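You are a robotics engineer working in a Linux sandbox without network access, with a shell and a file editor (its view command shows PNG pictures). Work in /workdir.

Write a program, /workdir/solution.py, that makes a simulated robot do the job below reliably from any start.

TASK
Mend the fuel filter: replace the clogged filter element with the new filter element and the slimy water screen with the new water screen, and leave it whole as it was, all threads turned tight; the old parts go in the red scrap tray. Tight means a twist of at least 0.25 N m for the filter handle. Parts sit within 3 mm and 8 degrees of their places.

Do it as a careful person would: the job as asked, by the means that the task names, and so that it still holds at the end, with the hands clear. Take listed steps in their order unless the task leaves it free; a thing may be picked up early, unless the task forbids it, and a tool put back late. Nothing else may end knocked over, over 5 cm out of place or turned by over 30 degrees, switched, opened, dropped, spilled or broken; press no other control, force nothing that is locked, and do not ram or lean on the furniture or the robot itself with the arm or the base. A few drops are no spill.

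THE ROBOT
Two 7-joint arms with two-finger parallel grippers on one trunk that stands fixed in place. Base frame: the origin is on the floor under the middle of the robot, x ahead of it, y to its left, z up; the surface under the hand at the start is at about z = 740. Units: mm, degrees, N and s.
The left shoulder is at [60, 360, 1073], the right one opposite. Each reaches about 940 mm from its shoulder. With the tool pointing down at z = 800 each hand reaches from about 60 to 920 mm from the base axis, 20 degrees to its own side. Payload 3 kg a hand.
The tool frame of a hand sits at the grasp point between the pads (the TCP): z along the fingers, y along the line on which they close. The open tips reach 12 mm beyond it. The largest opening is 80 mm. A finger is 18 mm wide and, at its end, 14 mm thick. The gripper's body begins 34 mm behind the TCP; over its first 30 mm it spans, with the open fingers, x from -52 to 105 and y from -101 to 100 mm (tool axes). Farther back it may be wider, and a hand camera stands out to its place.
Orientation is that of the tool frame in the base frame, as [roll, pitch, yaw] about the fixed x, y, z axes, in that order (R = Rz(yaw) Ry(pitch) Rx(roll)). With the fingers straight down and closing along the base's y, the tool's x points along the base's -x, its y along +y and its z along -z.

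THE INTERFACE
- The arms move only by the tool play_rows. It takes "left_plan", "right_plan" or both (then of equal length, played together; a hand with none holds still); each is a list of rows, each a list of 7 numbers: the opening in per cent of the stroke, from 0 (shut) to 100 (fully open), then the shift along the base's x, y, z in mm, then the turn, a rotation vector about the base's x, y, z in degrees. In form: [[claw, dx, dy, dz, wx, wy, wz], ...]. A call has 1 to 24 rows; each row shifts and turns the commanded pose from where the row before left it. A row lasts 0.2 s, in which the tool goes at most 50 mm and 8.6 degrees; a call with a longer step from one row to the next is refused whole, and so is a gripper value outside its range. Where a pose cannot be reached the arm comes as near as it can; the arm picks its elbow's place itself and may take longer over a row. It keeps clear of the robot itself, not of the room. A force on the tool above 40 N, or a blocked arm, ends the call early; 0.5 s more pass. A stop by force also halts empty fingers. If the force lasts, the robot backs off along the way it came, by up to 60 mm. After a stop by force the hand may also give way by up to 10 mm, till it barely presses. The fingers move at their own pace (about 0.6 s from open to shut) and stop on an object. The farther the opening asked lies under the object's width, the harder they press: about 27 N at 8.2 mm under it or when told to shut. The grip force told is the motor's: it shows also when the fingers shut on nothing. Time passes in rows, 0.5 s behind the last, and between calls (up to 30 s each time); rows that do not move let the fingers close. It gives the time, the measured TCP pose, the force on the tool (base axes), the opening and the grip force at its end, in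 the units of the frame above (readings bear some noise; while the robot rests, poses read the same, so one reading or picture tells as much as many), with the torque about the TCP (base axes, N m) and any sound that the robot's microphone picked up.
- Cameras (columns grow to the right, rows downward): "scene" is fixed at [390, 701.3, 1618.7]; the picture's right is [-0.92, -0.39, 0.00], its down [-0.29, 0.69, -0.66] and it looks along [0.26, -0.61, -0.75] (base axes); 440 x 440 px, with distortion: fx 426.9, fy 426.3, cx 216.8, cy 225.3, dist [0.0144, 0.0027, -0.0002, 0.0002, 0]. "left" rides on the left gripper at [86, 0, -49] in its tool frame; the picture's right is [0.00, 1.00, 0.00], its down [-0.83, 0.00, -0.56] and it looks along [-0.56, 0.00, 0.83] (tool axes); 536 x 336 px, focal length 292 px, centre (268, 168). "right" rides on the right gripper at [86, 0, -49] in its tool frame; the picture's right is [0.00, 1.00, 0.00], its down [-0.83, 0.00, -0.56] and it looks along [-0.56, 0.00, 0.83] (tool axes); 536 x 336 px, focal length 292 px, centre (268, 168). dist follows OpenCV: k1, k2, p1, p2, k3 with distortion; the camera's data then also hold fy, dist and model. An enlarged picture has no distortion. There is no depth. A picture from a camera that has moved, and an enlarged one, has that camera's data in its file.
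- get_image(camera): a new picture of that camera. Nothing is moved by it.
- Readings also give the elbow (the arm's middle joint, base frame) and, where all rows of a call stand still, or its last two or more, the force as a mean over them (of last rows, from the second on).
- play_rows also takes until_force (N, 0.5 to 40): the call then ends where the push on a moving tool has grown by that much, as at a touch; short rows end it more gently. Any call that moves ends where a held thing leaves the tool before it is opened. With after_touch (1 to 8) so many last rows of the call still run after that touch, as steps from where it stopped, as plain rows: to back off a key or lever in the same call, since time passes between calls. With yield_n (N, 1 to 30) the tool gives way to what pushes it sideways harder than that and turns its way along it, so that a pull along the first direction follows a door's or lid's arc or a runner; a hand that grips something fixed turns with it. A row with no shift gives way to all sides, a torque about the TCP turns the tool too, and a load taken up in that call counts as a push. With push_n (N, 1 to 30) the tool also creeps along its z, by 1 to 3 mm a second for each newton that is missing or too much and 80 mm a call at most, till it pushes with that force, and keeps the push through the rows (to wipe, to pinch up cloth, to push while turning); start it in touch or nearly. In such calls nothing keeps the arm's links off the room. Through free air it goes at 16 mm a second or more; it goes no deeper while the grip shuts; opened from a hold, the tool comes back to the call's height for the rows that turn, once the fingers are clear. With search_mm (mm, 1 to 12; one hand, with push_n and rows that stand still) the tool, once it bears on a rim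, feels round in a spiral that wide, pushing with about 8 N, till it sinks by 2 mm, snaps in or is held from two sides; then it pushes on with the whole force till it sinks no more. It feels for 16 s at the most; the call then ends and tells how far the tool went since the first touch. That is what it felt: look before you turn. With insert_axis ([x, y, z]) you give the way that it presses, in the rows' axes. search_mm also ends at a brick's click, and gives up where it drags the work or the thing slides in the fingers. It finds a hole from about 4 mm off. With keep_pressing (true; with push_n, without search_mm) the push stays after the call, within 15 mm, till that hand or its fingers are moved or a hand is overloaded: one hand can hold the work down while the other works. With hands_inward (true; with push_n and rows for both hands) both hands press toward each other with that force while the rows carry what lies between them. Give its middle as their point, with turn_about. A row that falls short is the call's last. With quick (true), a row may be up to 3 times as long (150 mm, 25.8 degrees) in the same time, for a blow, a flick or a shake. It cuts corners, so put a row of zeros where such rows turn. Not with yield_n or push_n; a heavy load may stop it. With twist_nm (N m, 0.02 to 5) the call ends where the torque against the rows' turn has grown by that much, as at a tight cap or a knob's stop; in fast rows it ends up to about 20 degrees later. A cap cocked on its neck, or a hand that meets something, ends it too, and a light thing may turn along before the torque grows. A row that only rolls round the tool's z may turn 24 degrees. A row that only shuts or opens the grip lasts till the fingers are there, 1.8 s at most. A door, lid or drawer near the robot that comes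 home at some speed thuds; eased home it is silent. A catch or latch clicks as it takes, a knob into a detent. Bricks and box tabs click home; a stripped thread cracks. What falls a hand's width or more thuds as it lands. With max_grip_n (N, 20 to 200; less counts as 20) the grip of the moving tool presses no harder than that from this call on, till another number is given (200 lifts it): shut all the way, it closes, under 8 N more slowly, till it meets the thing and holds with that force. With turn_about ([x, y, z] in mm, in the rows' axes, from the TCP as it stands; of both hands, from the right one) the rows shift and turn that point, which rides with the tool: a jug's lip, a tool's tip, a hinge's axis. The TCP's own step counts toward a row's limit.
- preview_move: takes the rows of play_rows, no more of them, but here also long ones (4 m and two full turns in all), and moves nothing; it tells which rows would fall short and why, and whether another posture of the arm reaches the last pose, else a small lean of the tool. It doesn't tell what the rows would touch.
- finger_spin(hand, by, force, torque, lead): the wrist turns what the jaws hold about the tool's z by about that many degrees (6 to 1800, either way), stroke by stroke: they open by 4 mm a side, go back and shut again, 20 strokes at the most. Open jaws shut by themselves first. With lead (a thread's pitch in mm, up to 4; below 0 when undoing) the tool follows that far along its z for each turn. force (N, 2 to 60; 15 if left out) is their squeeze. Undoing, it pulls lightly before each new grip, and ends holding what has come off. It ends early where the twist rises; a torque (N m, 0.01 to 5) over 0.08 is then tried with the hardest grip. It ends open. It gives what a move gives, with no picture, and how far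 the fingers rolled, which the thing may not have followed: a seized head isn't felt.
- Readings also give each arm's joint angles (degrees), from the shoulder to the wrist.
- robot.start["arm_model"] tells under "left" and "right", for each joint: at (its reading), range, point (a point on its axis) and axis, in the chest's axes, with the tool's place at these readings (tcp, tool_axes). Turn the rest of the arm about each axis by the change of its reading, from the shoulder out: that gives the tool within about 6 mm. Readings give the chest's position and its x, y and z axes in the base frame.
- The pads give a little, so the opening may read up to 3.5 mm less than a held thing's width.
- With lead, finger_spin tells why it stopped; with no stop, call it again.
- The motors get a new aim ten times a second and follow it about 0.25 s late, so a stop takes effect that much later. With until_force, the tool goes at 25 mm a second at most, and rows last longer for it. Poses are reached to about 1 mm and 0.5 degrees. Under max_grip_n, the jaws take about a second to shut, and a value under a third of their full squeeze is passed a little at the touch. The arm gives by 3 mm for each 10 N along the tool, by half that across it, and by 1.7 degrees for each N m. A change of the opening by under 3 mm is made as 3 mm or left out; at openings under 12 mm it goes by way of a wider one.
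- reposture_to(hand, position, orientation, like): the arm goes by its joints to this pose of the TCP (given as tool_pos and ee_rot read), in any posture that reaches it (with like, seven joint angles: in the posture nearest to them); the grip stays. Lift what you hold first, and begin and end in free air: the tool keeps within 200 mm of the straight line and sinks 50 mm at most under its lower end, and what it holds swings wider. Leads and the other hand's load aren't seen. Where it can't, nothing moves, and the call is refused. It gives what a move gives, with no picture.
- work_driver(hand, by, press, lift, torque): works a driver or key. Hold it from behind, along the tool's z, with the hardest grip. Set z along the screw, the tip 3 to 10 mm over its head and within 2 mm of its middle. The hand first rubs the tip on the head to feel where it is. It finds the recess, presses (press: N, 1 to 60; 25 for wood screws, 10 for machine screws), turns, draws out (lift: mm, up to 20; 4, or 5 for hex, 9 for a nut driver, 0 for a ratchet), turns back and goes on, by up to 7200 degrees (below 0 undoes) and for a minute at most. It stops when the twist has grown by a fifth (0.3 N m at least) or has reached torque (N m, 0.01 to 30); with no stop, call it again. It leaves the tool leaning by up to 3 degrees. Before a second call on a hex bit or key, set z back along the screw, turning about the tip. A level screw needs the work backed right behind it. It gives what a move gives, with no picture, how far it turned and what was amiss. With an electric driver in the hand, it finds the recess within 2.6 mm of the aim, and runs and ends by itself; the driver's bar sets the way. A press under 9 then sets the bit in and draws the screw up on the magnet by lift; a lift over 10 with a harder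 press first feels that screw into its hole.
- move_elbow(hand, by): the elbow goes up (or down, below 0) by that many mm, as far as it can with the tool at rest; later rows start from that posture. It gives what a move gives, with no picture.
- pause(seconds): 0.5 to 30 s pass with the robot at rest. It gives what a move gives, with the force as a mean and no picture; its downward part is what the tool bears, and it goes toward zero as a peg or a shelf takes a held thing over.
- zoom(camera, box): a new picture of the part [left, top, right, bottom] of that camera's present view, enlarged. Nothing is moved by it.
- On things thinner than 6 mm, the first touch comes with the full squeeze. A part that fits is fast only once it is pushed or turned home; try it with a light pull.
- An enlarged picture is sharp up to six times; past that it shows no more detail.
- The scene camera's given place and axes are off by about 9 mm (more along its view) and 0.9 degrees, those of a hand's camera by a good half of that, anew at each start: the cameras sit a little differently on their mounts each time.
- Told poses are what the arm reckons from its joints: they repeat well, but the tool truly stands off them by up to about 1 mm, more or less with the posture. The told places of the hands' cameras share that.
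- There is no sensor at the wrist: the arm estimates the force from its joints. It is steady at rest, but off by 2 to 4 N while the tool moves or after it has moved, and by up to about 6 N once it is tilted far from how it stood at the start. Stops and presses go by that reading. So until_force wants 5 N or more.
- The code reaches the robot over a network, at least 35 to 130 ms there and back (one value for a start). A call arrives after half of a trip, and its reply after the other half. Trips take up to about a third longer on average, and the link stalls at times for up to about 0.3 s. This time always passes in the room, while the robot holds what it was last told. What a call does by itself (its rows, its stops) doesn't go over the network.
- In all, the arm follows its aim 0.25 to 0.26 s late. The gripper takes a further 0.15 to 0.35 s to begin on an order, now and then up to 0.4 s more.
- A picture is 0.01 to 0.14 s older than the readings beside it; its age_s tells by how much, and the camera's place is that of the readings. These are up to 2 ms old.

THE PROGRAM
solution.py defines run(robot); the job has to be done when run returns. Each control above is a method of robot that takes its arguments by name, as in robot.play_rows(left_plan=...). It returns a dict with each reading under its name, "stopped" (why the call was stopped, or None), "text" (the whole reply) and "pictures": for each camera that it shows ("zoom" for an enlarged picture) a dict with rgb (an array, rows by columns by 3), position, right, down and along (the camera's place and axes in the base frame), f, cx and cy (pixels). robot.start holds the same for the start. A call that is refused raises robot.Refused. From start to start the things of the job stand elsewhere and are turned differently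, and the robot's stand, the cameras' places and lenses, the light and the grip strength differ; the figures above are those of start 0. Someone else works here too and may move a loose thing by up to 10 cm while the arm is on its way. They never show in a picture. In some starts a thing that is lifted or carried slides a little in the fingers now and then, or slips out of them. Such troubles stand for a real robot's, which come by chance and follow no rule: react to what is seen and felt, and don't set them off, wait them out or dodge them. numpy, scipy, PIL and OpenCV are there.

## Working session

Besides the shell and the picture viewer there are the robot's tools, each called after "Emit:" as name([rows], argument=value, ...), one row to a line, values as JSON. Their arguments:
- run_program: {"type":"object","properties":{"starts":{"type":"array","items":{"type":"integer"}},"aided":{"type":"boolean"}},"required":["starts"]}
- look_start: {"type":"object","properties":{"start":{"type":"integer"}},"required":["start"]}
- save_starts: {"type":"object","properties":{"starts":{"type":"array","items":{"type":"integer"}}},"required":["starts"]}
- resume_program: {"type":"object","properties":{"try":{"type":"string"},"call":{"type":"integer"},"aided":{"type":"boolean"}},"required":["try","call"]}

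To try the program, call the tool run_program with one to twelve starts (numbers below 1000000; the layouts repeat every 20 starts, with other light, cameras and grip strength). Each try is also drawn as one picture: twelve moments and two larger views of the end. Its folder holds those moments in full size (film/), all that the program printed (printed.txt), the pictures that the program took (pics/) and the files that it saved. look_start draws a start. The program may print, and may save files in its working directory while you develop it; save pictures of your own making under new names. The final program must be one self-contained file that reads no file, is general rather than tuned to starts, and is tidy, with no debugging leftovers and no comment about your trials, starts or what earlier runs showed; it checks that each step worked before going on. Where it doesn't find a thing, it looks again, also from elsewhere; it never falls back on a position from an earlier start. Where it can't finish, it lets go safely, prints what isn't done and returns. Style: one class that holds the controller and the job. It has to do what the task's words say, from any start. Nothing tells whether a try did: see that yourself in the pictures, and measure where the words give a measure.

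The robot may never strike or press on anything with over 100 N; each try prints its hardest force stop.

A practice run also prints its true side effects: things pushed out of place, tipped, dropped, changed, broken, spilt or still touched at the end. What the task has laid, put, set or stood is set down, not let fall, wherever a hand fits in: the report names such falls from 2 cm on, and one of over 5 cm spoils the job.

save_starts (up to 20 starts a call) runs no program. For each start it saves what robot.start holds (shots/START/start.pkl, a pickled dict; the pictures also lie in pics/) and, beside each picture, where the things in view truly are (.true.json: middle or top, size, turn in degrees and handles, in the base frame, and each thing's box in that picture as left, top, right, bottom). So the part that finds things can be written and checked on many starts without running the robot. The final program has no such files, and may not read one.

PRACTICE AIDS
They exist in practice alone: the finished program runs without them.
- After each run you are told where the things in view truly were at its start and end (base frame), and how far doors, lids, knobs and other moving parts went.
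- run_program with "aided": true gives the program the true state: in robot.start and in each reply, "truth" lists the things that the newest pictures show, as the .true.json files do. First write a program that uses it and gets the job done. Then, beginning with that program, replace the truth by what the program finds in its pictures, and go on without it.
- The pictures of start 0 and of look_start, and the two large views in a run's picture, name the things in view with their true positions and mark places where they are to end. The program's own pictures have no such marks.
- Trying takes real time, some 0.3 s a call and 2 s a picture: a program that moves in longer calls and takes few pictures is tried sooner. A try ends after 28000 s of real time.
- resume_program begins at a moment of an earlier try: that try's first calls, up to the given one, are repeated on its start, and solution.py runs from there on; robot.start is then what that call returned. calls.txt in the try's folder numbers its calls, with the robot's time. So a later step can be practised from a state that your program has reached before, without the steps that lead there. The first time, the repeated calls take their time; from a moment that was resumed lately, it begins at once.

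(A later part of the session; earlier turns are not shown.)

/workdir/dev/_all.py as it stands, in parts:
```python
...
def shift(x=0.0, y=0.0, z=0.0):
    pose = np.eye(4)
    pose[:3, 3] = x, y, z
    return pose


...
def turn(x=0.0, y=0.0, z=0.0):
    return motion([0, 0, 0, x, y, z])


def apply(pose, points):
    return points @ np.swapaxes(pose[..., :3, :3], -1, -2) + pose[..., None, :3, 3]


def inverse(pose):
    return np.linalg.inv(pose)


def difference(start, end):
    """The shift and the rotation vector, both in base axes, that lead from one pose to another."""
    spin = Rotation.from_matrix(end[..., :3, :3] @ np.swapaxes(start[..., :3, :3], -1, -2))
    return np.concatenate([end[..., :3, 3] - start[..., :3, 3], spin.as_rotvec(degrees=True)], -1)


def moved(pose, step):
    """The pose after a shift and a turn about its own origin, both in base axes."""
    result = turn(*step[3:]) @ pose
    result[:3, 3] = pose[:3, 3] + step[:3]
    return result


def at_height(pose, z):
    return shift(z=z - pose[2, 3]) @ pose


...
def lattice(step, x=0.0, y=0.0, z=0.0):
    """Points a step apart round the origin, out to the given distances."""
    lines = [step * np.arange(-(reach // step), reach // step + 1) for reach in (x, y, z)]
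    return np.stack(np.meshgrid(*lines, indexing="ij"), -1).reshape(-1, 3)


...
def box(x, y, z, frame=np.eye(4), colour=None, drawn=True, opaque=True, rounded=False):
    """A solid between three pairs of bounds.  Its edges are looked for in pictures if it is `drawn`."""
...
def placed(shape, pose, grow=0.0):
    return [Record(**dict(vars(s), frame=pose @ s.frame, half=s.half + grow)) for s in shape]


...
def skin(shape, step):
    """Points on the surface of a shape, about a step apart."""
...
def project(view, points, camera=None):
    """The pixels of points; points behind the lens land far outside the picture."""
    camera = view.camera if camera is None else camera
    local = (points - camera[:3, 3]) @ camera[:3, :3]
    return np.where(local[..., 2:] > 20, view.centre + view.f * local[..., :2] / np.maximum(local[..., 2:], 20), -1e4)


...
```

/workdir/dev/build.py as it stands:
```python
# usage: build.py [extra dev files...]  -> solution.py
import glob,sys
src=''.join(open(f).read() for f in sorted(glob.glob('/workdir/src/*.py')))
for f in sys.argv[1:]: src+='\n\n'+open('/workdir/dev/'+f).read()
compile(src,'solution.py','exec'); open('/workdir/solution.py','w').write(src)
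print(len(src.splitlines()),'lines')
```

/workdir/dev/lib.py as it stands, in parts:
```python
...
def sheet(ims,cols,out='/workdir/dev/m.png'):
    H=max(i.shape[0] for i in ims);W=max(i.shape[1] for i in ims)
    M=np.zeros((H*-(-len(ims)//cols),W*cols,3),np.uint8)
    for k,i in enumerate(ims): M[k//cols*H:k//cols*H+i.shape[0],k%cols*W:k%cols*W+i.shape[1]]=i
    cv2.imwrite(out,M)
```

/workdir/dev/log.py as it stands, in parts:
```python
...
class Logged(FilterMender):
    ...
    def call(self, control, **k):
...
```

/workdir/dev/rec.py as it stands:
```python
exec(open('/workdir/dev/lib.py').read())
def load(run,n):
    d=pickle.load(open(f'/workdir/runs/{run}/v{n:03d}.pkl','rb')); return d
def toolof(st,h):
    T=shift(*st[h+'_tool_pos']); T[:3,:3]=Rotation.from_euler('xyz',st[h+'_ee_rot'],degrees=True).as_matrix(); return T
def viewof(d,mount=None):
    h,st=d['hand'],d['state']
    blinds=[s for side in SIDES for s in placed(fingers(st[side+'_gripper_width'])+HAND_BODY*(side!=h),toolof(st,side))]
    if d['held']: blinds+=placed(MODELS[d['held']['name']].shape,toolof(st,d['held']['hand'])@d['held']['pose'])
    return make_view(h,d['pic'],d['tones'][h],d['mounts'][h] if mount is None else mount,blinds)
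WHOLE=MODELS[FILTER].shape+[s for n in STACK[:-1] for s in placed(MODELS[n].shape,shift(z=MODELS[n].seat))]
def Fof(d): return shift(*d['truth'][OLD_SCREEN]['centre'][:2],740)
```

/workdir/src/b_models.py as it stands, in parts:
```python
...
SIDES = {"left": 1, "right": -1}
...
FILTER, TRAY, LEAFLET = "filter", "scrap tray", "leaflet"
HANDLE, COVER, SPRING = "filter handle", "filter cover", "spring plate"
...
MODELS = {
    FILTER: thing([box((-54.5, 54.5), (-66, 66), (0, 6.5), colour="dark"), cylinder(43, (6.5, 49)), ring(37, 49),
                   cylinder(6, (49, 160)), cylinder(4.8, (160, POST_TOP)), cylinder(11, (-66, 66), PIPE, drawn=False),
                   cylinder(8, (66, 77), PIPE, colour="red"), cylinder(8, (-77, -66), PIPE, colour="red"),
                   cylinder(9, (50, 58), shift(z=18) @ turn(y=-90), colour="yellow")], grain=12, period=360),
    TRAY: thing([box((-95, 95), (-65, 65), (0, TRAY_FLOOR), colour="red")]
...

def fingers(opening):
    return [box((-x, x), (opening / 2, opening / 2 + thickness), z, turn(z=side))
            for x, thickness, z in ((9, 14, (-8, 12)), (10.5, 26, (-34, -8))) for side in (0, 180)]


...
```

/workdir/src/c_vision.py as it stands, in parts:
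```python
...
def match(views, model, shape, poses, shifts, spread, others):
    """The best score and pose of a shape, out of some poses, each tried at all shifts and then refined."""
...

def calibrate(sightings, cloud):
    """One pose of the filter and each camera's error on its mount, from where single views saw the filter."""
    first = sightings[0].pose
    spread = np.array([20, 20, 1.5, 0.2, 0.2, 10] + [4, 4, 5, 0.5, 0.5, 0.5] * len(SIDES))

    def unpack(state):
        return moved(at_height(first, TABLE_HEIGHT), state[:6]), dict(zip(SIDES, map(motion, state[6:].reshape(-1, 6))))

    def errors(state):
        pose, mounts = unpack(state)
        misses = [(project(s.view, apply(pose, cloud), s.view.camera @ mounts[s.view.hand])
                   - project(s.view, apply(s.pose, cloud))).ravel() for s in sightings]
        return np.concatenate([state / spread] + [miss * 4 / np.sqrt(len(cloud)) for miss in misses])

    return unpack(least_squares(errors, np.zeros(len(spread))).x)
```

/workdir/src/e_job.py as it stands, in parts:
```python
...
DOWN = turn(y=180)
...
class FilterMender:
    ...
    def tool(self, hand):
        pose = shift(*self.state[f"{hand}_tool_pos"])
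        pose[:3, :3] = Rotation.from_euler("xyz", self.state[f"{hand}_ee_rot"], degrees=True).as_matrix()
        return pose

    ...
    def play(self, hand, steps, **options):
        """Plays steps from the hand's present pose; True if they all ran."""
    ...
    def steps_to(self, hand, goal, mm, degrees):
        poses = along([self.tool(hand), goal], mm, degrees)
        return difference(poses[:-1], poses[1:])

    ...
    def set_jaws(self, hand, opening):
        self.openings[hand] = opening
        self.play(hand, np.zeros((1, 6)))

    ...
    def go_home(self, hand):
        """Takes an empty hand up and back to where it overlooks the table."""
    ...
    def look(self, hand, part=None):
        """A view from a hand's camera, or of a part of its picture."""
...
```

Emit:
run_program(starts=[31,32,33,34,35,36,37,38,39], aided=true)

```text
start 31: the program ran to its end; ended at 51 s after 43 calls; force stops 0; side effects: none; picture: runs/016_start31/film.png
truly, at the start (base frame, mm): new water screen middle [766.0, -210.0, 752.0], turned -79.0 degrees; new filter element middle [878.0, -211.0, 768.0], turned -121.0 degrees; spring plate middle [690.0, -40.0, 871.0], turned -90.0 degrees; filter cover middle [690.0, -40.0, 841.0], turned -90.0 degrees; filter handle middle [690.0, -40.0, 915.0], turned -90.0 degrees; clogged filter element middle [690.0, -40.0, 834.0], turned -90.0 degrees; slimy water screen middle [690.0, -40.0, 794.0], turned -90.0 degrees; red scrap tray top [653.0, 257.0, 744.0], turned -70.0 degrees; scrap tray middle [653.0, 257.0, 757.0], turned -70.0 degrees; leaflet middle [948.0, 212.0, 873.0], turned -90.0 degrees
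truly, at the end (base frame, mm): new water screen middle [766.0, -210.0, 752.0], turned -79.0 degrees; new filter element middle [878.0, -211.0, 768.0], turned -121.0 degrees; spring plate middle [690.0, -40.0, 871.0], turned -90.0 degrees; filter cover middle [690.0, -40.0, 841.0], turned -90.0 degrees; filter handle middle [690.0, -40.0, 915.0], turned -90.0 degrees; clogged filter element middle [690.0, -40.0, 834.0], turned -90.0 degrees; slimy water screen middle [690.0, -40.0, 794.0], turned -90.0 degrees; red scrap tray top [653.0, 257.0, 744.0], turned -70.0 degrees

start 32: the program ran to its end; ended at 52 s after 42 calls; force stops 0; side effects: none; picture: runs/016_start32/film.png
truly, at the start (base frame, mm): new water screen middle [534.0, -140.0, 752.0], turned 157.0 degrees; new filter element middle [605.0, -266.0, 768.0], turned -144.0 degrees; spring plate middle [640.0, 10.0, 871.0], turned -90.0 degrees; filter cover middle [640.0, 10.0, 841.0], turned -90.0 degrees; filter handle middle [640.0, 10.0, 915.0], turned -90.0 degrees; clogged filter element middle [640.0, 10.0, 834.0], turned -90.0 degrees; slimy water screen middle [640.0, 10.0, 794.0], turned -90.0 degrees; red scrap tray top [585.0, 297.0, 744.0], turned -112.0 degrees; scrap tray middle [585.0, 297.0, 757.0], turned -112.0 degrees
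truly, at the end (base frame, mm): new water screen middle [534.0, -140.0, 752.0], turned 157.0 degrees; new filter element middle [605.0, -266.0, 768.0], turned -144.0 degrees; spring plate middle [640.0, 10.0, 871.0], turned -90.0 degrees; filter cover middle [640.0, 10.0, 841.0], turned -90.0 degrees; filter handle middle [640.0, 10.0, 915.0], turned -90.0 degrees; clogged filter element middle [640.0, 10.0, 834.0], turned -90.0 degrees; slimy water screen middle [640.0, 10.0, 794.0], turned -90.0 degrees; red scrap tray top [585.0, 297.0, 744.0], turned -112.0 degrees; scrap tray middle [585.0, 297.0, 757.0], turned -112.0 degrees

start 33: the program ran to its end; ended at 48 s after 43 calls; force stops 0; side effects: none; picture: runs/016_start33/film.png
truly, at the start (base frame, mm): new water screen middle [776.0, -3.0, 752.0], turned -88.0 degrees; new filter element middle [611.0, -111.0, 768.0], turned -166.0 degrees; spring plate middle [640.0, 60.0, 871.0], turned -90.0 degrees; filter cover middle [640.0, 60.0, 841.0], turned -90.0 degrees; filter handle middle [640.0, 60.0, 915.0], turned -90.0 degrees; clogged filter element middle [640.0, 60.0, 834.0], turned -90.0 degrees; slimy water screen middle [640.0, 60.0, 794.0], turned -90.0 degrees; red scrap tray top [630.0, 326.0, 744.0], turned -128.0 degrees; scrap tray middle [630.0, 326.0, 757.0], turned -128.0 degrees
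truly, at the end (base frame, mm): new water screen middle [776.0, -3.0, 752.0], turned -88.0 degrees; new filter element middle [611.0, -111.0, 768.0], turned -166.0 degrees; spring plate middle [640.0, 60.0, 871.0], turned -90.0 degrees; filter cover middle [640.0, 60.0, 841.0], turned -90.0 degrees; filter handle middle [640.0, 60.0, 915.0], turned -90.0 degrees; clogged filter element middle [640.0, 60.0, 834.0], turned -90.0 degrees; slimy water screen middle [640.0, 60.0, 794.0], turned -90.0 degrees; red scrap tray top [630.0, 326.0, 744.0], turned -128.0 degrees

start 34: the program ran to its end; ended at 54 s after 43 calls; force stops 0; side effects: none; picture: runs/016_start34/film.png
truly, at the start (base frame, mm): new water screen middle [756.0, -93.0, 752.0], turned -127.0 degrees; new filter element middle [564.0, -37.0, 768.0], turned -22.0 degrees; spring plate middle [790.0, 60.0, 871.0], turned -90.0 degrees; filter cover middle [790.0, 60.0, 841.0], turned -90.0 degrees; filter handle middle [790.0, 60.0, 915.0], turned -90.0 degrees; clogged filter element middle [790.0, 60.0, 834.0], turned -90.0 degrees; slimy water screen middle [790.0, 60.0, 794.0], turned -90.0 degrees; red scrap tray top [719.0, 343.0, 744.0], turned -67.0 degrees; scrap tray middle [719.0, 343.0, 757.0], turned -67.0 degrees
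truly, at the end (base frame, mm): new water screen middle [756.0, -93.0, 752.0], turned -127.0 degrees; new filter element middle [564.0, -37.0, 768.0], turned -22.0 degrees; spring plate middle [790.0, 60.0, 871.0], turned -90.0 degrees; filter cover middle [790.0, 60.0, 841.0], turned -90.0 degrees; filter handle middle [790.0, 60.0, 915.0], turned -90.0 degrees; clogged filter element middle [790.0, 60.0, 834.0], turned -90.0 degrees; slimy water screen middle [790.0, 60.0, 794.0], turned -90.0 degrees; red scrap tray top [719.0, 343.0, 744.0], turned -67.0 degrees

start 35: the program ran to its end; ended at 54 s after 42 calls; force stops 0; side effects: none; picture: runs/016_start35/film.png
truly, at the start (base frame, mm): new water screen middle [637.0, -260.0, 752.0], turned -110.0 degrees; new filter element middle [677.0, -96.0, 768.0], turned -168.0 degrees; spring plate middle [640.0, 10.0, 871.0], turned -90.0 degrees; filter cover middle [640.0, 10.0, 841.0], turned -90.0 degrees; filter handle middle [640.0, 10.0, 915.0], turned -90.0 degrees; clogged filter element middle [640.0, 10.0, 834.0], turned -90.0 degrees; slimy water screen middle [640.0, 10.0, 794.0], turned -90.0 degrees; red scrap tray top [652.0, 291.0, 744.0], turned -77.0 degrees; scrap tray middle [652.0, 291.0, 757.0], turned -77.0 degrees; leaflet middle [894.0, 165.0, 873.0], turned -95.0 degrees
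truly, at the end (base frame, mm): new water screen middle [637.0, -260.0, 752.0], turned -110.0 degrees; new filter element middle [677.0, -96.0, 768.0], turned -168.0 degrees; spring plate middle [640.0, 10.0, 871.0], turned -90.0 degrees; filter cover middle [640.0, 10.0, 841.0], turned -90.0 degrees; filter handle middle [640.0, 10.0, 915.0], turned -90.0 degrees; clogged filter element middle [640.0, 10.0, 834.0], turned -90.0 degrees; slimy water screen middle [640.0, 10.0, 794.0], turned -90.0 degrees; red scrap tray top [652.0, 291.0, 744.0], turned -77.0 degrees

start 36: the program ran to its end; ended at 52 s after 43 calls; force stops 0; side effects: none; picture: runs/016_start36/film.png
truly, at the start (base frame, mm): new water screen middle [757.0, -38.0, 752.0], turned 73.0 degrees; new filter element middle [622.0, -158.0, 768.0], turned 24.0 degrees; spring plate middle [640.0, 10.0, 871.0], turned -90.0 degrees; filter cover middle [640.0, 10.0, 841.0], turned -90.0 degrees; filter handle middle [640.0, 10.0, 915.0], turned -90.0 degrees; clogged filter element middle [640.0, 10.0, 834.0], turned -90.0 degrees; slimy water screen middle [640.0, 10.0, 794.0], turned -90.0 degrees; red scrap tray top [540.0, 265.0, 744.0], turned -71.0 degrees; scrap tray middle [540.0, 265.0, 757.0], turned -71.0 degrees
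truly, at the end (base frame, mm): new water screen middle [757.0, -38.0, 752.0], turned 73.0 degrees; new filter element middle [622.0, -158.0, 768.0], turned 24.0 degrees; spring plate middle [640.0, 10.0, 871.0], turned -90.0 degrees; filter cover middle [640.0, 10.0, 841.0], turned -90.0 degrees; filter handle middle [640.0, 10.0, 915.0], turned -90.0 degrees; clogged filter element middle [640.0, 10.0, 834.0], turned -90.0 degrees; slimy water screen middle [640.0, 10.0, 794.0], turned -90.0 degrees; red scrap tray top [540.0, 265.0, 744.0], turned -71.0 degrees; scrap tray middle [540.0, 265.0, 757.0], turned -71.0 degrees

start 37: the program ran to its end; ended at 58 s after 42 calls; force stops 0; side effects: none; picture: runs/016_start37/film.png
truly, at the start (base frame, mm): new water screen middle [818.0, -210.0, 752.0], turned 150.0 degrees; new filter element middle [745.0, -343.0, 768.0], turned 26.0 degrees; spring plate middle [790.0, -40.0, 871.0], turned -90.0 degrees; filter cover middle [790.0, -40.0, 841.0], turned -90.0 degrees; filter handle middle [790.0, -40.0, 915.0], turned -90.0 degrees; clogged filter element middle [790.0, -40.0, 834.0], turned -90.0 degrees; slimy water screen middle [790.0, -40.0, 794.0], turned -90.0 degrees; red scrap tray top [802.0, 210.0, 744.0], turned -53.0 degrees
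truly, at the end (base frame, mm): new water screen middle [818.0, -210.0, 752.0], turned 150.0 degrees; new filter element middle [745.0, -343.0, 768.0], turned 26.0 degrees; spring plate middle [790.0, -40.0, 871.0], turned -90.0 degrees; filter cover middle [790.0, -40.0, 841.0], turned -90.0 degrees; filter handle middle [790.0, -40.0, 915.0], turned -90.0 degrees; clogged filter element middle [790.0, -40.0, 834.0], turned -90.0 degrees; slimy water screen middle [790.0, -40.0, 794.0], turned -90.0 degrees; red scrap tray top [802.0, 210.0, 744.0], turned -53.0 degrees

start 38: the program ran to its end; ended at 54 s after 42 calls; force stops 0; side effects: none; picture: runs/016_start38/film.png
truly, at the start (base frame, mm): new water screen middle [457.0, -106.0, 752.0], turned -69.0 degrees; new filter element middle [731.0, -327.0, 768.0], turned -154.0 degrees; spring plate middle [640.0, 10.0, 871.0], turned -90.0 degrees; filter cover middle [640.0, 10.0, 841.0], turned -90.0 degrees; filter handle middle [640.0, 10.0, 915.0], turned -90.0 degrees; clogged filter element middle [640.0, 10.0, 834.0], turned -90.0 degrees; slimy water screen middle [640.0, 10.0, 794.0], turned -90.0 degrees; red scrap tray top [692.0, 254.0, 744.0], turned -95.0 degrees; scrap tray middle [692.0, 254.0, 757.0], turned -95.0 degrees
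truly, at the end (base frame, mm): new water screen middle [457.0, -106.0, 752.0], turned -69.0 degrees; new filter element middle [731.0, -327.0, 768.0], turned -154.0 degrees; spring plate middle [640.0, 10.0, 871.0], turned -90.0 degrees; filter cover middle [640.0, 10.0, 841.0], turned -90.0 degrees; filter handle middle [640.0, 10.0, 915.0], turned -90.0 degrees; clogged filter element middle [640.0, 10.0, 834.0], turned -90.0 degrees; slimy water screen middle [640.0, 10.0, 794.0], turned -90.0 degrees; red scrap tray top [692.0, 254.0, 744.0], turned -95.0 degrees

start 39: the program ran to its end; ended at 53 s after 43 calls; force stops 0; side effects: none; picture: runs/016_start39/film.png
truly, at the start (base frame, mm): new water screen middle [620.0, -154.0, 752.0], turned -92.0 degrees; new filter element middle [838.0, -131.0, 768.0], turned 69.0 degrees; spring plate middle [690.0, -40.0, 871.0], turned -90.0 degrees; filter cover middle [690.0, -40.0, 841.0], turned -90.0 degrees; filter handle middle [690.0, -40.0, 915.0], turned -90.0 degrees; clogged filter element middle [690.0, -40.0, 834.0], turned -90.0 degrees; slimy water screen middle [690.0, -40.0, 794.0], turned -90.0 degrees; red scrap tray top [541.0, 187.0, 744.0], turned -81.0 degrees; scrap tray middle [541.0, 187.0, 757.0], turned -81.0 degrees; leaflet middle [913.0, 264.0, 873.0], turned -74.0 degrees
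truly, at the end (base frame, mm): new water screen middle [620.0, -154.0, 752.0], turned -92.0 degrees; new filter element middle [838.0, -131.0, 768.0], turned 69.0 degrees; spring plate middle [690.0, -40.0, 871.0], turned -90.0 degrees; filter cover middle [690.0, -40.0, 841.0], turned -90.0 degrees; filter handle middle [690.0, -40.0, 915.0], turned -90.0 degrees; clogged filter element middle [690.0, -40.0, 834.0], turned -90.0 degrees; slimy water screen middle [690.0, -40.0, 794.0], turned -90.0 degrees; red scrap tray top [541.0, 187.0, 744.0], turned -81.0 degrees; scrap tray middle [541.0, 187.0, 757.0], turned -81.0 degrees
```

```bash
cd /workdir && cat >> dev/rec.py <<'EOF'
import os
def runof(s): return sorted(glob.glob(f'/workdir/runs/01[56]_start{s}'))[-1].split('/')[-1]
def allviews(run):
    return [load(run,int(f[-7:-4])) for f in sorted(glob.glob(f'/workdir/runs/{run}/v*.pkl'))]
def pmap(f,xs):
    import multiprocessing as mp
    with mp.get_context('fork').Pool(2) as p: return p.map(f,list(xs),1)
EOF
cat > dev/t.py <<'EOF'
exec(open('/workdir/dev/rec.py').read())
model=MODELS[FILTER]
shape=WHOLE+placed(MODELS[HANDLE].shape[:1],shift(z=161))
def one(s):
    ds=allviews(runof(s)); k=[i for i,d in enumerate(ds) if FILTER in d['poses']][0]
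    raw=[viewof(d,np.eye(4)) for d in ds[k-8:k]]; F=Fof(ds[0])
    pose,mounts=ds[k]['poses'][FILTER],dict.fromkeys(SIDES,np.eye(4))
    out=[]
    for r in range(3):
        sightings=[]; sc=[]
        for v in raw:
            m=mounts[v.hand]; w=Record(**dict(vars(v),camera=v.camera@m))
            if r==0:
                score,p=match([w],model,shape,[shift(*k*w.camera[:3,2])@pose for k in (-14,-7,0,7,14)],lattice(4,20,20),[8,8,8,1,1,3],[])
            else: score,p=match([w],model,shape,[pose],lattice(1,2,2),[3,3,3,.5,.5,1],[])
            sightings.append(Record(view=v,pose=v.camera@inverse(w.camera)@p)); sc.append(score)
        pose,mounts=calibrate(sightings,skin(shape,30))
        out.append((difference(F,pose)[:3],np.mean(sc)))
    return s,out,pose,mounts
res=pmap(one,range(20,40))
pickle.dump({r[0]:r[2:] for r in res},open('dev/cal.pkl','wb'))
for s,out,pose,m in res: print(s,*[f'{e} {100*c:.0f}' for e,c in out],difference(np.eye(4),m['left'])[:3],difference(np.eye(4),m['right'])[:3])
EOF
sed -i 's/\[20, 20, 1.5, 0.2, 0.2, 10\] + \[4, 4, 5, 0.5, 0.5, 0.5\]/[20, 20, 0.1, 0.02, 0.02, 10] + [4, 4, 7, 0.5, 0.5, 0.5]/' src/c_vision.py
export OMP_NUM_THREADS=1 OPENBLAS_NUM_THREADS=1; time python dev/t.py
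```

```text
20 [1.8 0.1 0.1] 40 [2.  0.2 0.1] 39 [2.1 0.1 0.1] 39 [-1.3 -4.8  3.5] [  3.2   0.9 -12.4]
21 [1.6 0.6 0. ] 43 [2.1 0.4 0. ] 43 [2.3 0.2 0. ] 43 [ 2.8 -1.5 -5.4] [3.3 4.9 2.6]
22 [0.8 0.5 0. ] 45 [0.9 0.4 0. ] 45 [1.  0.2 0. ] 45 [ -3.5  -5.6 -18.7] [ -0.8   1.6 -10.2]
23 [-0.7 -0.8  0. ] 41 [-0.7 -0.8  0. ] 41 [-0.8 -0.8  0. ] 41 [ 0.5 -0.6 -2.2] [-6.7 -3.5  1.8]
24 [ 0.2 -1.4  0.1] 39 [ 0.1 -1.3  0.1] 39 [ 0.  -1.2  0.1] 39 [-0.2 -3.  -1.6] [  2.5   4.3 -10.5]
25 [0.2 1.8 0. ] 41 [0. 2. 0.] 41 [-0.2  2.1  0. ] 41 [ 2.  -0.3  7. ] [  2.7  -2.8 -11.9]
26 [ 1.2 -0.4  0. ] 44 [ 1.1 -0.3  0. ] 44 [ 1.  -0.1  0. ] 44 [-3.4 -1.2 -0.4] [ 6.1 -0.9  7.2]
27 [ 1.6 -0.3  0. ] 41 [ 1.5 -0.   0. ] 41 [1.4 0.2 0. ] 41 [ 0.7  0.9 -1.4] [-4.2  5.  -5. ]
28 [ 1.9  0.1 -0. ] 41 [ 2.1 -0.1 -0. ] 40 [ 2.2 -0.3 -0. ] 40 [ 5.2 -1.1 -7.2] [ 0.6  0.2 -7.5]
29 [ 0.7 -1.4  0. ] 44 [ 0.6 -1.2  0. ] 43 [ 0.4 -1.   0. ] 43 [ -3.8  -1.4 -12.7] [ 1.2 -1.2  2.3]
30 [-0.6  0.2  0. ] 45 [-0.8  0.5  0. ] 44 [-1.   0.7  0. ] 44 [-1.1 -0.1 -8.2] [-4.5 -5.7  3.9]
31 [-0.6 -1.2  0. ] 39 [-0.9 -1.8  0. ] 39 [-1.1 -2.2  0. ] 39 [ 0.7  3.5 -8.1] [-3.  -0.7  7.2]
32 [1.9 0.7 0.1] 39 [1.8 0.5 0. ] 40 [1.8 0.6 0. ] 40 [-1.9  7.4 -5.9] [ 2.8  0.9 -2. ]
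33 [0.9 0.6 0. ] 44 [1.2 0.6 0.1] 43 [1.3 0.7 0.1] 43 [2.7 1.2 4. ] [-3.2 -0.7 -5.4]
34 [0.7 1.2 0. ] 45 [0.8 1.3 0. ] 45 [0.9 1.5 0. ] 45 [-3.3 -1.   0.3] [ 4.4  0.5 -6.6]
35 [0.6 0.4 0.1] 42 [0.5 0.1 0.1] 41 [ 0.4 -0.   0.1] 41 [-0.7  1.7 -1.2] [ 1.3 -2.  -3.9]
36 [-0.8  0.9  0. ] 44 [-0.9  0.9  0. ] 43 [-0.9  0.9  0. ] 43 [-1.1  2.7 -2.1] [ 2.1 -0.2  3.5]
37 [ 1.  -0.5  0. ] 43 [ 1.1 -0.4  0. ] 42 [ 1.1 -0.3  0. ] 42 [-3.6 -3.5  7.1] [ 0.7  1.  -0.2]
38 [-0.4 -0.6  0. ] 39 [-0.4 -1.   0. ] 39 [-0.5 -1.1  0. ] 39 [-6.  -1.2 -2.5] [ 3.2  2.5 -9.9]
39 [-0.3 -0.5  0. ] 43 [-0.3 -0.9  0. ] 42 [-0.5 -1.1  0. ] 42 [-3.2 -2.3 -5.1] [-0.1 -4.  -1. ]
real	1m47.269s
user	3m22.:00s
sys	0m4.281s
```

```bash
cd /workdir && cat > dev/t.py <<'EOF'
exec(open('/workdir/dev/rec.py').read())
for s in (20,21,28,31,32):
    ds=allviews(runof(s))
    print(s,[ (d['state']['t'],d['pic'].get('age_s')) for d in ds[3:7]], [k for k in ds[4]['pic'] if k!='rgb'])
    for d in ds[-6:]: print('   ',d['hand'],d['box'],d['state']['t'],d['state']['right_tool_pos'],d['state']['right_ee_rot'],d['pic'].get('age_s'))
EOF
python dev/t.py | cut -c1-220 | head -16; cat runs/016_start31/pics/010_left.json 2>/dev/null | head -c 600; ls runs/016_start31/pics | head -20 | tr '\n' ' '
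```

```text
20 [(9.7, 0.03), (12.9, 0.041), (14.5, 0.039), (17.8, 0.027)] ['position', 'right', 'down', 'along', 'f', 'cx', 'cy', 'age_s']
    left None 55.4 [418.8, -300.7, 1153.4] [179.8, 0.2, -179.8] 0.031
    right None 55.4 [418.8, -300.7, 1153.4] [179.8, 0.2, -179.8] 0.026
    left [18, 79, 161, 168] 55.4 [418.8, -300.7, 1153.4] [179.8, 0.2, -179.8] 0.032
    right [366, 77, 506, 165] 55.4 [418.8, -300.7, 1153.4] [179.8, 0.2, -179.8] 0.023
    left [0, 245, 91, 302] 55.4 [418.8, -300.7, 1153.4] [179.8, 0.2, -179.8] 0.05
    right [237, 233, 347, 302] 55.4 [418.8, -300.7, 1153.4] [179.8, 0.2, -179.8] 0.021
21 [(9.4, 0.027), (12.5, 0.046), (14.2, 0.052), (17.5, 0.026)] ['position', 'right', 'down', 'along', 'f', 'cx', 'cy', 'age_s']
    left None 55.2 [419.7, -299.7, 1152.1] [179.6, -0.2, -179.9] 0.023
    right None 55.2 [419.7, -299.7, 1152.1] [179.6, -0.2, -179.9] 0.023
    left [0, 188, 105, 254] 55.2 [419.7, -299.7, 1152.1] [179.6, -0.2, -179.9] 0.049
    right [264, 178, 392, 258] 55.2 [419.7, -299.7, 1152.1] [179.6, -0.2, -179.9] 0.026
    left [0, 95, 131, 177] 55.2 [419.7, -299.7, 1152.1] [179.6, -0.2, -179.9] 0.029
    right [316, 83, 470, 180] 55.2 [419.7, -299.7, 1152.1] [179.6, -0.2, -179.9] 0.035
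28 [(11.2, 0.14), (14.5, 0.138), (16.1, 0.128), (19.7, 0.133)] ['position', 'right', 'down', 'along', 'f', 'cx', 'cy', 'age_s']
    right None 57.8 [640.1, -199.6, 1113.6] [179.8, -9.8, 179.9] 0.118
{"position": [437.3, -29.1, 1055.8], "right": [0.0001, 1.0, -0.0022], "down": [0.6943, 0.0015, 0.7197], "along": [0.7197, -0.0016, -0.6943], "f": 292.5, "cx": 268.0, "cy": 168.0, "age_s": 0.019}000_left.json 000_left.png 000_right.json 000_right.png 000_scene.json 000_scene.png 001_scene.json 001_scene.png 004_left.json 004_left.png 005_right.json 005_right.png 008_left.json 008_left.png 010_left.json 010_left.png 013_left.json 013_left.png 015_left.json 015_left.png 
```

```bash
cd /workdir && cat > dev/collect2.py <<'EOF'
def run(robot):
    m = Logged(robot); m.truth = {t['name'].replace('red ', ''): t for t in robot.start.get('truth') or []}
    h = 'left'
    for goal in (shift(550, 100, 1050) @ DOWN, shift(600, 50, 1000) @ turn(z=80) @ DOWN):
        m.play(h, m.steps_to(h, goal, 45, 8))
        last = None
        for k in range(4):
            v = m.look(h); g = v.image[:220, :, 0].copy()
            print(m.state['t'], m.state['left_tool_pos'], m.state['left_ee_rot'], m.state['pictures'][h]['age_s'], last is not None and np.round(cv2.phaseCorrelate(last, g)[0], 2))
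            last = g
            m.call('pause', seconds=0.5)
    m.go_home(h)
    for o in (80, 30, 0):
        m.set_jaws(h, o); m.call('pause', seconds=0.5); m.look(h)
        c = project(m.look(h), apply(m.tool(h), np.array([[0, o / 2 + 5, 0.]])))[0]
        m.look(h, [int(c[0] - 80), 236, int(c[0] + 80), 336])
EOF
python dev/build.py log.py collect2.py
```

```text
1459 lines
```

Emit:
run_program(starts=[28])

```text
start 28: the program ran to its end; ended at 28 s after 35 calls; force stops 0; side effects: none; picture: runs/017_start28/film.png
truly, at the start (base frame, mm): new water screen middle [417.0, -205.0, 752.0], turned 70.0 degrees; new filter element middle [770.0, 20.0, 768.0], turned -27.0 degrees; spring plate middle [640.0, 10.0, 871.0], turned -90.0 degrees; filter cover middle [640.0, 10.0, 841.0], turned -90.0 degrees; filter handle middle [640.0, 10.0, 915.0], turned -90.0 degrees; clogged filter element middle [640.0, 10.0, 834.0], turned -90.0 degrees; slimy water screen middle [640.0, 10.0, 794.0], turned -90.0 degrees; red scrap tray top [576.0, 295.0, 744.0], turned -101.0 degrees; scrap tray middle [576.0, 295.0, 757.0], turned -101.0 degrees
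truly, at the end (base frame, mm): new water screen middle [417.0, -205.0, 752.0], turned 70.0 degrees; new filter element middle [770.0, 20.0, 768.0], turned -27.0 degrees; spring plate middle [640.0, 10.0, 871.0], turned -90.0 degrees; filter cover middle [640.0, 10.0, 841.0], turned -90.0 degrees; filter handle middle [640.0, 10.0, 915.0], turned -90.0 degrees; clogged filter element middle [640.0, 10.0, 834.0], turned -90.0 degrees; slimy water screen middle [640.0, 10.0, 794.0], turned -90.0 degrees; red scrap tray top [576.0, 295.0, 744.0], turned -101.0 degrees; scrap tray middle [576.0, 295.0, 757.0], turned -101.0 degrees
1.2 [549.9, 99.9, 1050.5] [179.9, -0.1, -179.9] 0.137 False
2.6 [549.9, 100.0, 1050.0] [180.0, 0.0, -179.9] 0.137 [0.3 0.3]
4.0 [549.9, 100.0, 1050.0] [180.0, 0.0, -179.9] 0.138 [-0.   0.5]
5.3 [549.9, 100.0, 1050.1] [180.0, 0.0, -179.9] 0.135 [0.  0.5]
9.3 [599.6, 49.8, 1000.7] [179.9, -0.1, -99.8] 0.109 False
10.6 [599.6, 50.1, 1000.4] [179.9, -0.1, -100.0] 0.12 [-0.1  0.8]
11.9 [599.6, 50.1, 1000.4] [179.9, -0.1, -100.0] 0.127 [-0.   0.5]
13.3 [599.6, 50.1, 1000.4] [179.9, -0.1, -100.0] 0.114 [0.  0.5]
```

```bash
cd /workdir && cat > dev/t.py <<'EOF'
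exec(open('/workdir/dev/rec.py').read())
ds=allviews('017_start28')[8:]
g=lambda a:np.uint8(255*(a[...,::-1]/255)**.6)
ims=[g(ds[i]['pic']['rgb']) for i in (0,3,6,2,5,8)]
for s in (20,22,25):
    d=allviews(runof(s))[-8]; ims.append(cv2.resize(g(d['pic']['rgb'])[252:,40:174],None,fx=4,fy=4,interpolation=cv2.INTER_CUBIC))
sheet(ims,3)
EOF
python dev/t.py
```

```text
(no output)
```

View /workdir/dev/m.png

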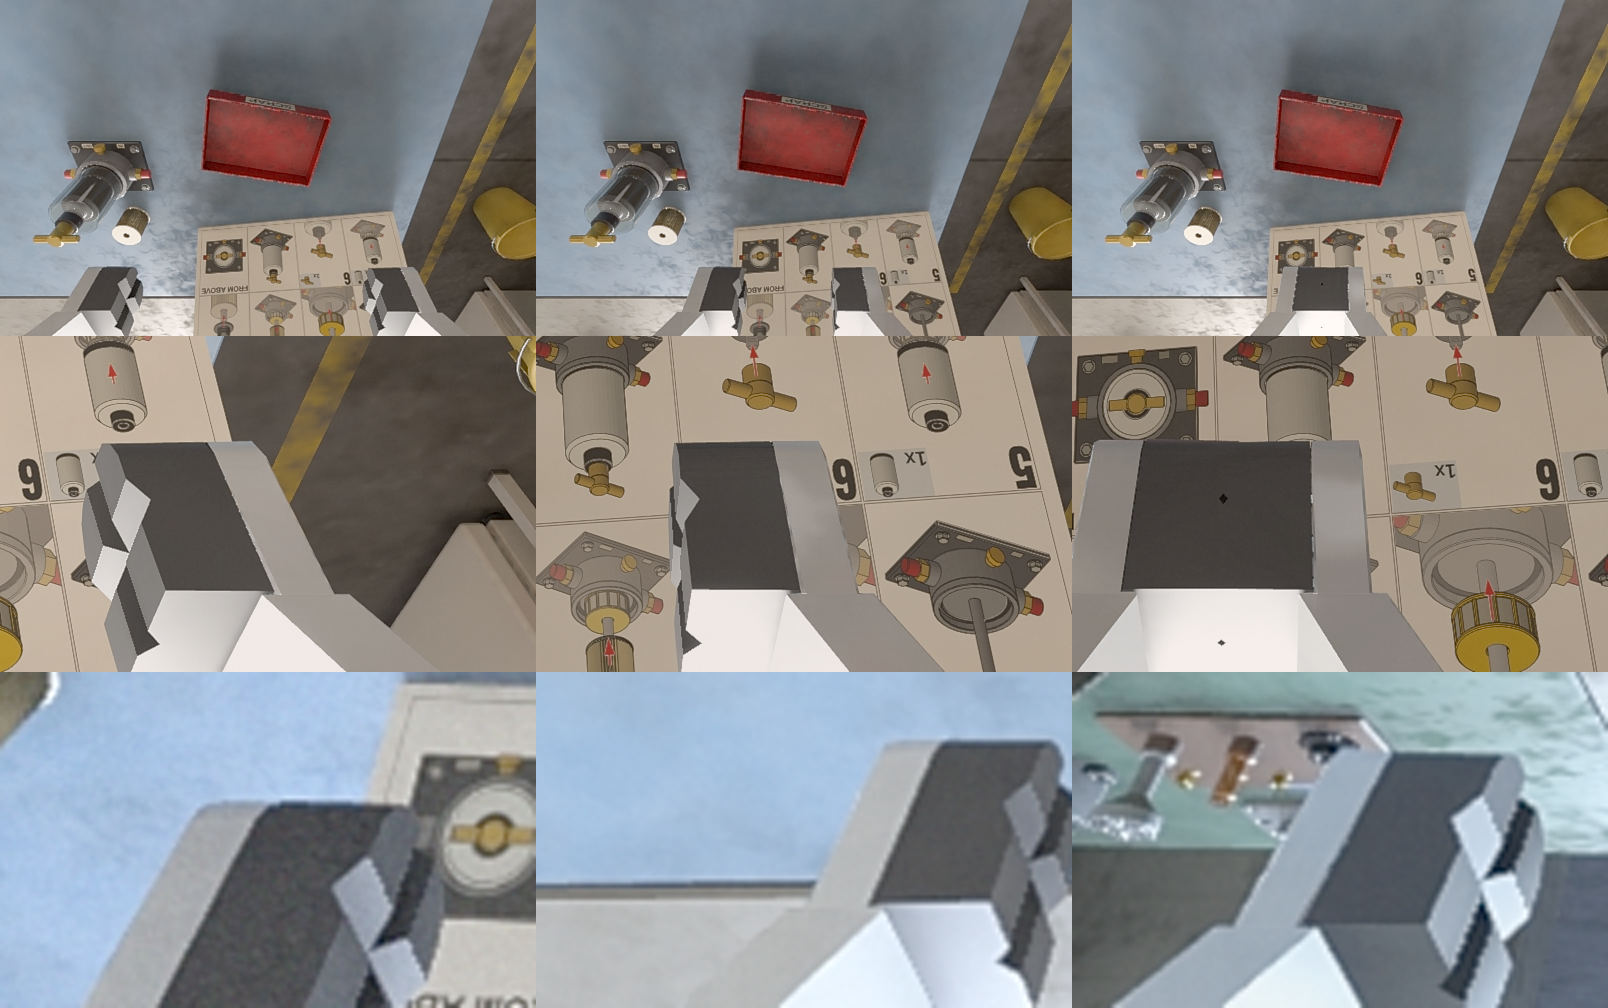

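```bash
cd /workdir && cat > dev/t.py <<'EOF'
exec(open('/workdir/dev/rec.py').read())
cal=pickle.load(open('dev/cal.pkl','rb'))
ys=np.arange(-62,62,.1); zs=np.arange(16,-16,-.1)
P=np.stack(np.broadcast_arrays(9.,ys[None],zs[:,None]),-1)
rows=[];ims=[]
for s in range(20,40):
    ds=allviews(runof(s)); k=[i for i,d in enumerate(ds) if FILTER in d['poses']][0]
    for d in ds[k:k+2]:
        h=d['hand']; v=viewof(d,cal[s][1][h]); T=toolof(d['state'],h)
        px=project(v,P@T[:3,:3].T+T[:3,3]).astype(np.float32)
        g=cv2.remap(v.image[...,0],px[...,0],px[...,1],cv2.INTER_CUBIC); ims.append(g)
        L=np.log(cv2.GaussianBlur(g,(0,0),3)+5); gy=np.gradient(L,axis=1); gz=np.gradient(L,axis=0)
        zz=(zs>-4)&(zs<4); r=[]
        for sg in (1,-1):
            yy=(ys*sg>44)&(ys*sg<53); yo=ys[yy][np.argmax(sg*gy[zz][:,yy].mean(0))]
            y2=(ys*sg>yo*sg-5)&(ys*sg<yo*sg-1.5); zb=(zs<-4)&(zs>-14); zt=(zs>5)
            r+=[yo,zs[zb][np.argmax(gz[zb][:,y2].mean(1))],zs[zt][np.argmin(gz[zt][:,y2].mean(1))]]
        rows.append([(r[0]+r[3])/2,(r[0]-r[3])/2,(r[1]+r[4])/2,(r[1]-r[4])/2,(r[2]+r[5])/2,d['state'][h+'_gripper_width']])
rows=np.array(rows); np.set_printoptions(precision=2); print('yc, yhalf, zback, roll, ztip, w'); print(np.median(rows,0),rows.std(0)); print(np.percentile(rows,[5,95],axis=0))
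sheet([cv2.cvtColor(np.uint8(np.clip(x*1.5,0,255)),cv2.COLOR_GRAY2BGR) for x in (np.mean(ims,0),ims[0],ims[11])],1)
EOF
python dev/t.py
```

```text
yc, yhalf, zback, roll, ztip, w
[ 0.13 50.43 -6.15  0.05  8.7  80.  ] [0.86 0.73 0.88 0.41 0.86 0.07]
[[-1.26 49.24 -7.5  -0.51  7.54 79.9 ]
 [ 1.31 51.55 -4.94  0.75 10.05 80.1 ]]
```

View /workdir/dev/m.png

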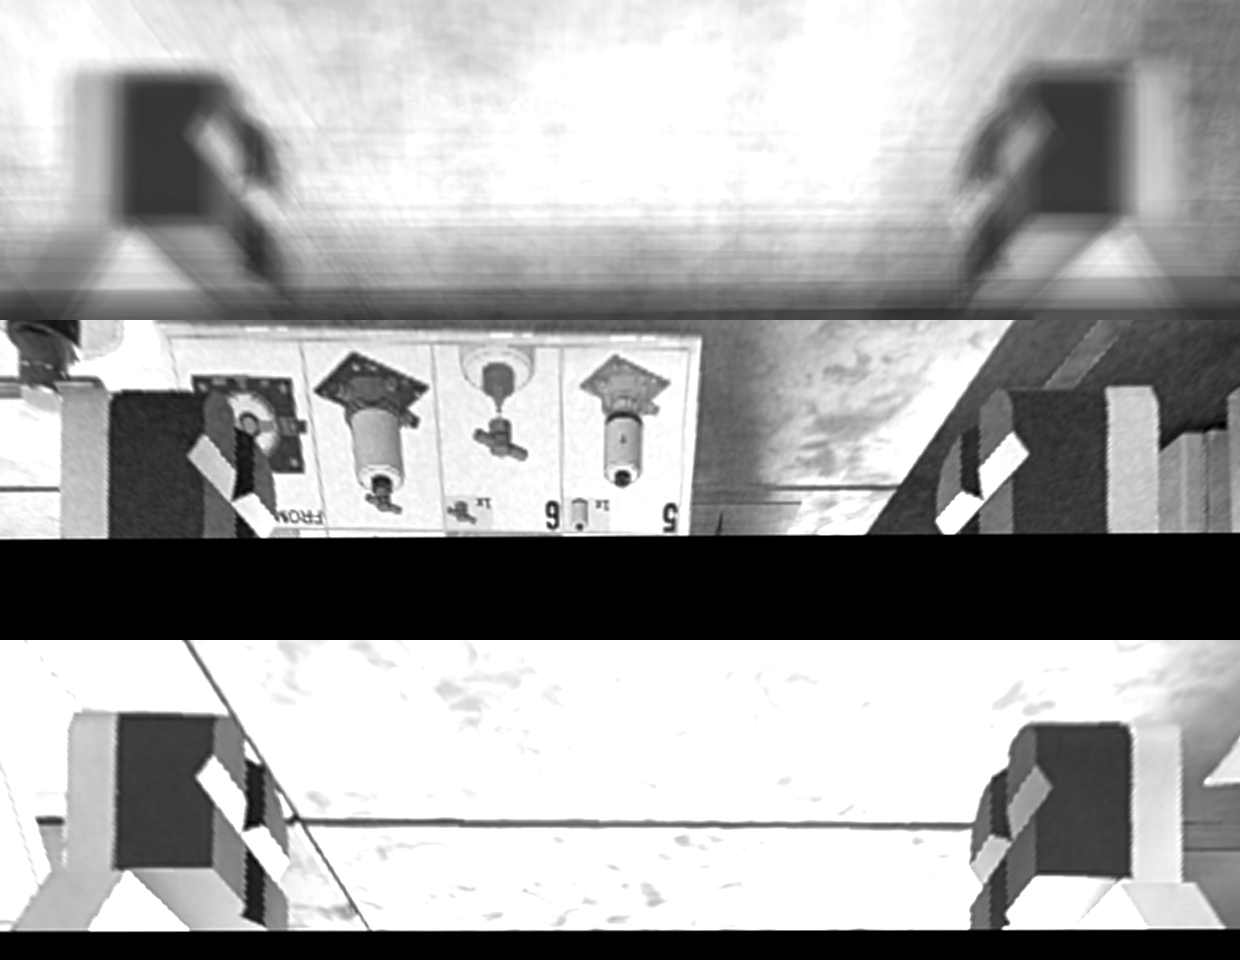

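```bash
cd /workdir && cat > dev/t.py <<'EOF'
exec(open('/workdir/dev/rec.py').read())
ds=allviews('017_start28')[8:]
ys=np.arange(-62,62,.05); zs=np.arange(4,-4,-.1)
P=np.stack(np.broadcast_arrays(9.,ys[None],zs[:,None]),-1)
cal=pickle.load(open('dev/cal.pkl','rb')); H=[]
for i,o in ((0,80),(3,30),(6,0)):
    d=ds[i]; v=viewof(d,cal[28][1]['left']); T=toolof(d['state'],'left')
    px=project(v,P@T[:3,:3].T+T[:3,3]).astype(np.float32)
    g=cv2.remap(v.image[...,0],px[...,0],px[...,1],cv2.INTER_CUBIC); gy=np.gradient(cv2.GaussianBlur(g,(0,0),5).mean(0))
    r=[]
    for sg in (1,-1):
        yy=(ys*sg>o/2+7)&(ys*sg<o/2+13); r.append(ys[yy][np.argmax(sg*gy[yy])])
    H.append((r[0]-r[1])/2); print(d['state']['left_gripper_width'],r,H[-1])
print(40*H[2]/(H[0]-H[2]))
EOF
python dev/t.py
python - <<'EOF'
s=open('/workdir/src/c_vision.py').read()
a=s.index("def calibrate(")
s=s[:a]+'''def remounted(view, mount):
    return Record(**dict(vars(view), camera=view.camera @ mount))


def calibrate(sightings, rough):
    """The filter's pose and each camera's error on its mount.

    A sighting holds a view, points of the filter or of the hand's own pads, and their pixels in that view.
    """
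    spread = np.array([20, 20, 0.1, 0.02, 0.02, 10] + [4, 4, 7, 0.5, 0.5, 0.5] * len(SIDES))

    def unpack(state):
        return moved(rough, state[:6]), dict(zip(SIDES, map(motion, state[6:].reshape(-1, 6))))

    def errors(state):
        pose, mounts = unpack(state)
        misses = [state / spread]
        for seen in sightings:
            points = apply(pose, seen.points) if seen.on_filter else seen.points
            miss = project(remounted(seen.view, mounts[seen.view.hand]), points) - seen.pixels
            size = np.sqrt((miss ** 2).sum(1).mean())
            misses.append(3 * miss.ravel() / np.sqrt(len(miss) * max(1, size / 1.5)))
        return np.concatenate(misses)

    return unpack(least_squares(errors, np.zeros(len(spread))).x)


'''
open('/workdir/src/c_vision.py','w').write(s)
s=open('/workdir/src/b_models.py').read()
s=s.replace("\n\ndef fingers(","PAD_FACES = [box((8.9, 9), y, (-6.1, 8.7), colour=\"dark\") for y in ((-50, -40), (40, 50))]\n\n\ndef fingers(",1)
open('/workdir/src/b_models.py','w').write(s)
EOF
cat > dev/t.py <<'EOF'
exec(open('/workdir/dev/rec.py').read())
model=MODELS[FILTER]
shape=WHOLE+placed(MODELS[HANDLE].shape[:1],shift(z=161))
cloud=skin(shape,30); corners=skin(PAD_FACES,20)
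def one(s):
    ds=allviews(runof(s)); k=[i for i,d in enumerate(ds) if FILTER in d['poses']][0]
    raw=[viewof(d,np.eye(4)) for d in ds[k-8:k]]; F=Fof(ds[0]); tools=[toolof(d['state'],d['hand']) for d in ds[k-8:k]]
    pose,mounts=at_height(ds[k]['poses'][FILTER],740),dict.fromkeys(SIDES,np.eye(4))
    out=[]
    for r in range(3):
        sightings=[]; sc=[]; ps=[]
        for v,T in zip(raw,tools):
            w=remounted(v,mounts[v.hand])
            if r==0: score,p=match([w],model,shape,[shift(*k*w.camera[:3,2])@pose for k in (-10,0,10)],lattice(4,20,20),[8,8,8,1,1,3],[])
            else: score,p=match([w],model,shape,[pose],lattice(1,2,2),[3,3,3,.5,.5,1],[])
            sightings.append(Record(view=v,points=cloud,on_filter=True,pixels=project(w,apply(p,cloud)))); sc.append(score)
            if r:
                w.blinds=[]
                score,p=match([w],model,PAD_FACES,[T],lattice(1,3,3,3),[2,2,2,.5,.5,.5],[]); ps.append(score)
                sightings.append(Record(view=v,points=apply(T,corners),on_filter=False,pixels=project(w,apply(p,corners))))
        pose,mounts=calibrate(sightings,pose)
        res=[np.sqrt(((project(remounted(x.view,mounts[x.view.hand]),apply(pose,x.points) if x.on_filter else x.points)-x.pixels)**2).sum(1).mean()) for x in sightings]
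        out.append((difference(F,pose)[:2],np.mean(sc)))
    return s,out,pose,mounts,np.array(res),np.array(ps)
res=pmap(one,range(20,40))
pickle.dump({r[0]:r[2:4] for r in res},open('dev/cal2.pkl','wb'))
for s,out,pose,m,rs,ps in res: print(s,*[f'{e}' for e,c in out],'filt',rs[::2],'pads',rs[1::2].max().round(1),ps.min().round(2))
E=np.array([r[1][-1][0] for r in res]); print(E.mean(0),E.std(0))
EOF
export OMP_NUM_THREADS=1 OPENBLAS_NUM_THREADS=1; time python dev/t.py
```

```text
80.1 [np.float64(48.7999999999937), np.float64(-49.600000000000705)] 49.1999999999972
30.6 [np.float64(24.04999999999511), np.float64(-25.100000000002098)] 24.574999999998603
0.0 [np.float64(7.499999999996049), np.float64(-8.750000000003027)] 8.124999999999538
7.912355447352404
20 [1.7 0.2] [1.7 0.2] [1.7 0.2] filt [0.7 0.4 1.2 0.5 1.  0.4 0.9 0.7] pads 3.2 0.39
21 [1.4 1.1] [1.3 1. ] [1.3 1. ] filt [0.5 0.4 1.1 0.6 0.7 0.3 0.7 0.9] pads 4.2 0.45
22 [0.7 1. ] [0.8 1. ] [0.8 1. ] filt [0.8 0.5 1.  0.8 1.  0.3 0.7 0.9] pads 3.1 0.45
23 [-0.4 -0.5] [-0.2 -0.6] [-0.2 -0.5] filt [0.5 0.5 0.8 0.7 0.9 0.5 0.8 0.4] pads 3.8 0.37
24 [ 0.3 -1.7] [ 0.4 -1.1] [ 0.4 -1.1] filt [0.6 0.4 1.1 2.  1.1 1.  0.5 1.3] pads 6.7 0.43
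25 [0.1 1.6] [0.1 1.5] [0.1 1.6] filt [1.2 0.6 0.9 0.3 0.9 0.3 0.6 0.7] pads 8.0 0.32
26 [ 1.4 -0.4] [ 1.3 -0.3] [ 1.3 -0.3] filt [0.2 0.6 1.  1.3 0.4 0.2 0.8 1. ] pads 4.7 0.42
27 [ 1.7 -0.4] [ 1.7 -0.3] [ 1.7 -0.2] filt [0.5 0.3 1.  2.6 0.3 0.4 0.8 1.2] pads 3.5 0.44
28 [1.8 0.3] [1.8 0.3] [1.8 0.3] filt [0.4 0.5 0.5 0.4 0.3 0.2 0.5 0.4] pads 5.0 0.38
29 [ 0.7 -1.2] [ 0.8 -1. ] [ 0.7 -1. ] filt [0.6 0.6 0.7 1.1 0.5 0.3 1.1 0.8] pads 4.2 0.4
30 [-0.7  0.4] [-0.5  0.4] [-0.5  0.4] filt [1.1 0.3 1.  0.5 0.4 0.3 1.1 0.3] pads 4.0 0.41
31 [-0.1 -0.9] [-0.3 -0.8] [-0.3 -0.8] filt [0.7 0.2 0.8 1.  0.8 0.3 0.8 0.3] pads 5.1 0.33
32 [1.6 0.5] [1.6 0.5] [1.6 0.6] filt [0.7 0.5 1.  1.  0.9 0.4 0.6 0.8] pads 4.2 0.41
33 [0.1 0.3] [0.1 0.3] [0.1 0.3] filt [0.4 0.3 1.3 0.8 0.6 0.2 1.1 0.7] pads 3.1 0.42
34 [0.6 0.9] [0.6 0.8] [0.6 0.8] filt [0.7 0.8 1.  1.1 0.8 0.5 1.  0.8] pads 5.7 0.37
35 [0.6 0.5] [0.5 0.6] [0.5 0.6] filt [0.7 0.4 1.6 0.3 0.6 0.4 1.2 0.8] pads 4.0 0.39
36 [-0.5  0.7] [-0.4  0.7] [-0.4  0.7] filt [0.3 0.5 0.9 1.1 0.8 0.3 0.8 0.3] pads 4.2 0.45
37 [ 0.6 -0.3] [ 0.8 -0.3] [ 0.8 -0.3] filt [1.  0.9 0.9 0.6 0.5 0.6 0.6 0.8] pads 5.2 0.4
38 [-0.4 -0.9] [-0.4 -0.9] [-0.4 -0.9] filt [0.6 0.3 0.8 0.4 0.3 0.3 1.  0.8] pads 4.8 0.45
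39 [-0.2 -0.6] [-0.3 -0.4] [-0.3 -0.4] filt [0.4 0.5 1.1 0.8 0.7 0.3 1.  0.3] pads 3.4 0.35
[0.6 0.1] [0.8 0.7]
real	1m34.378s
user	3m0.272s
sys	0m2.574s
```

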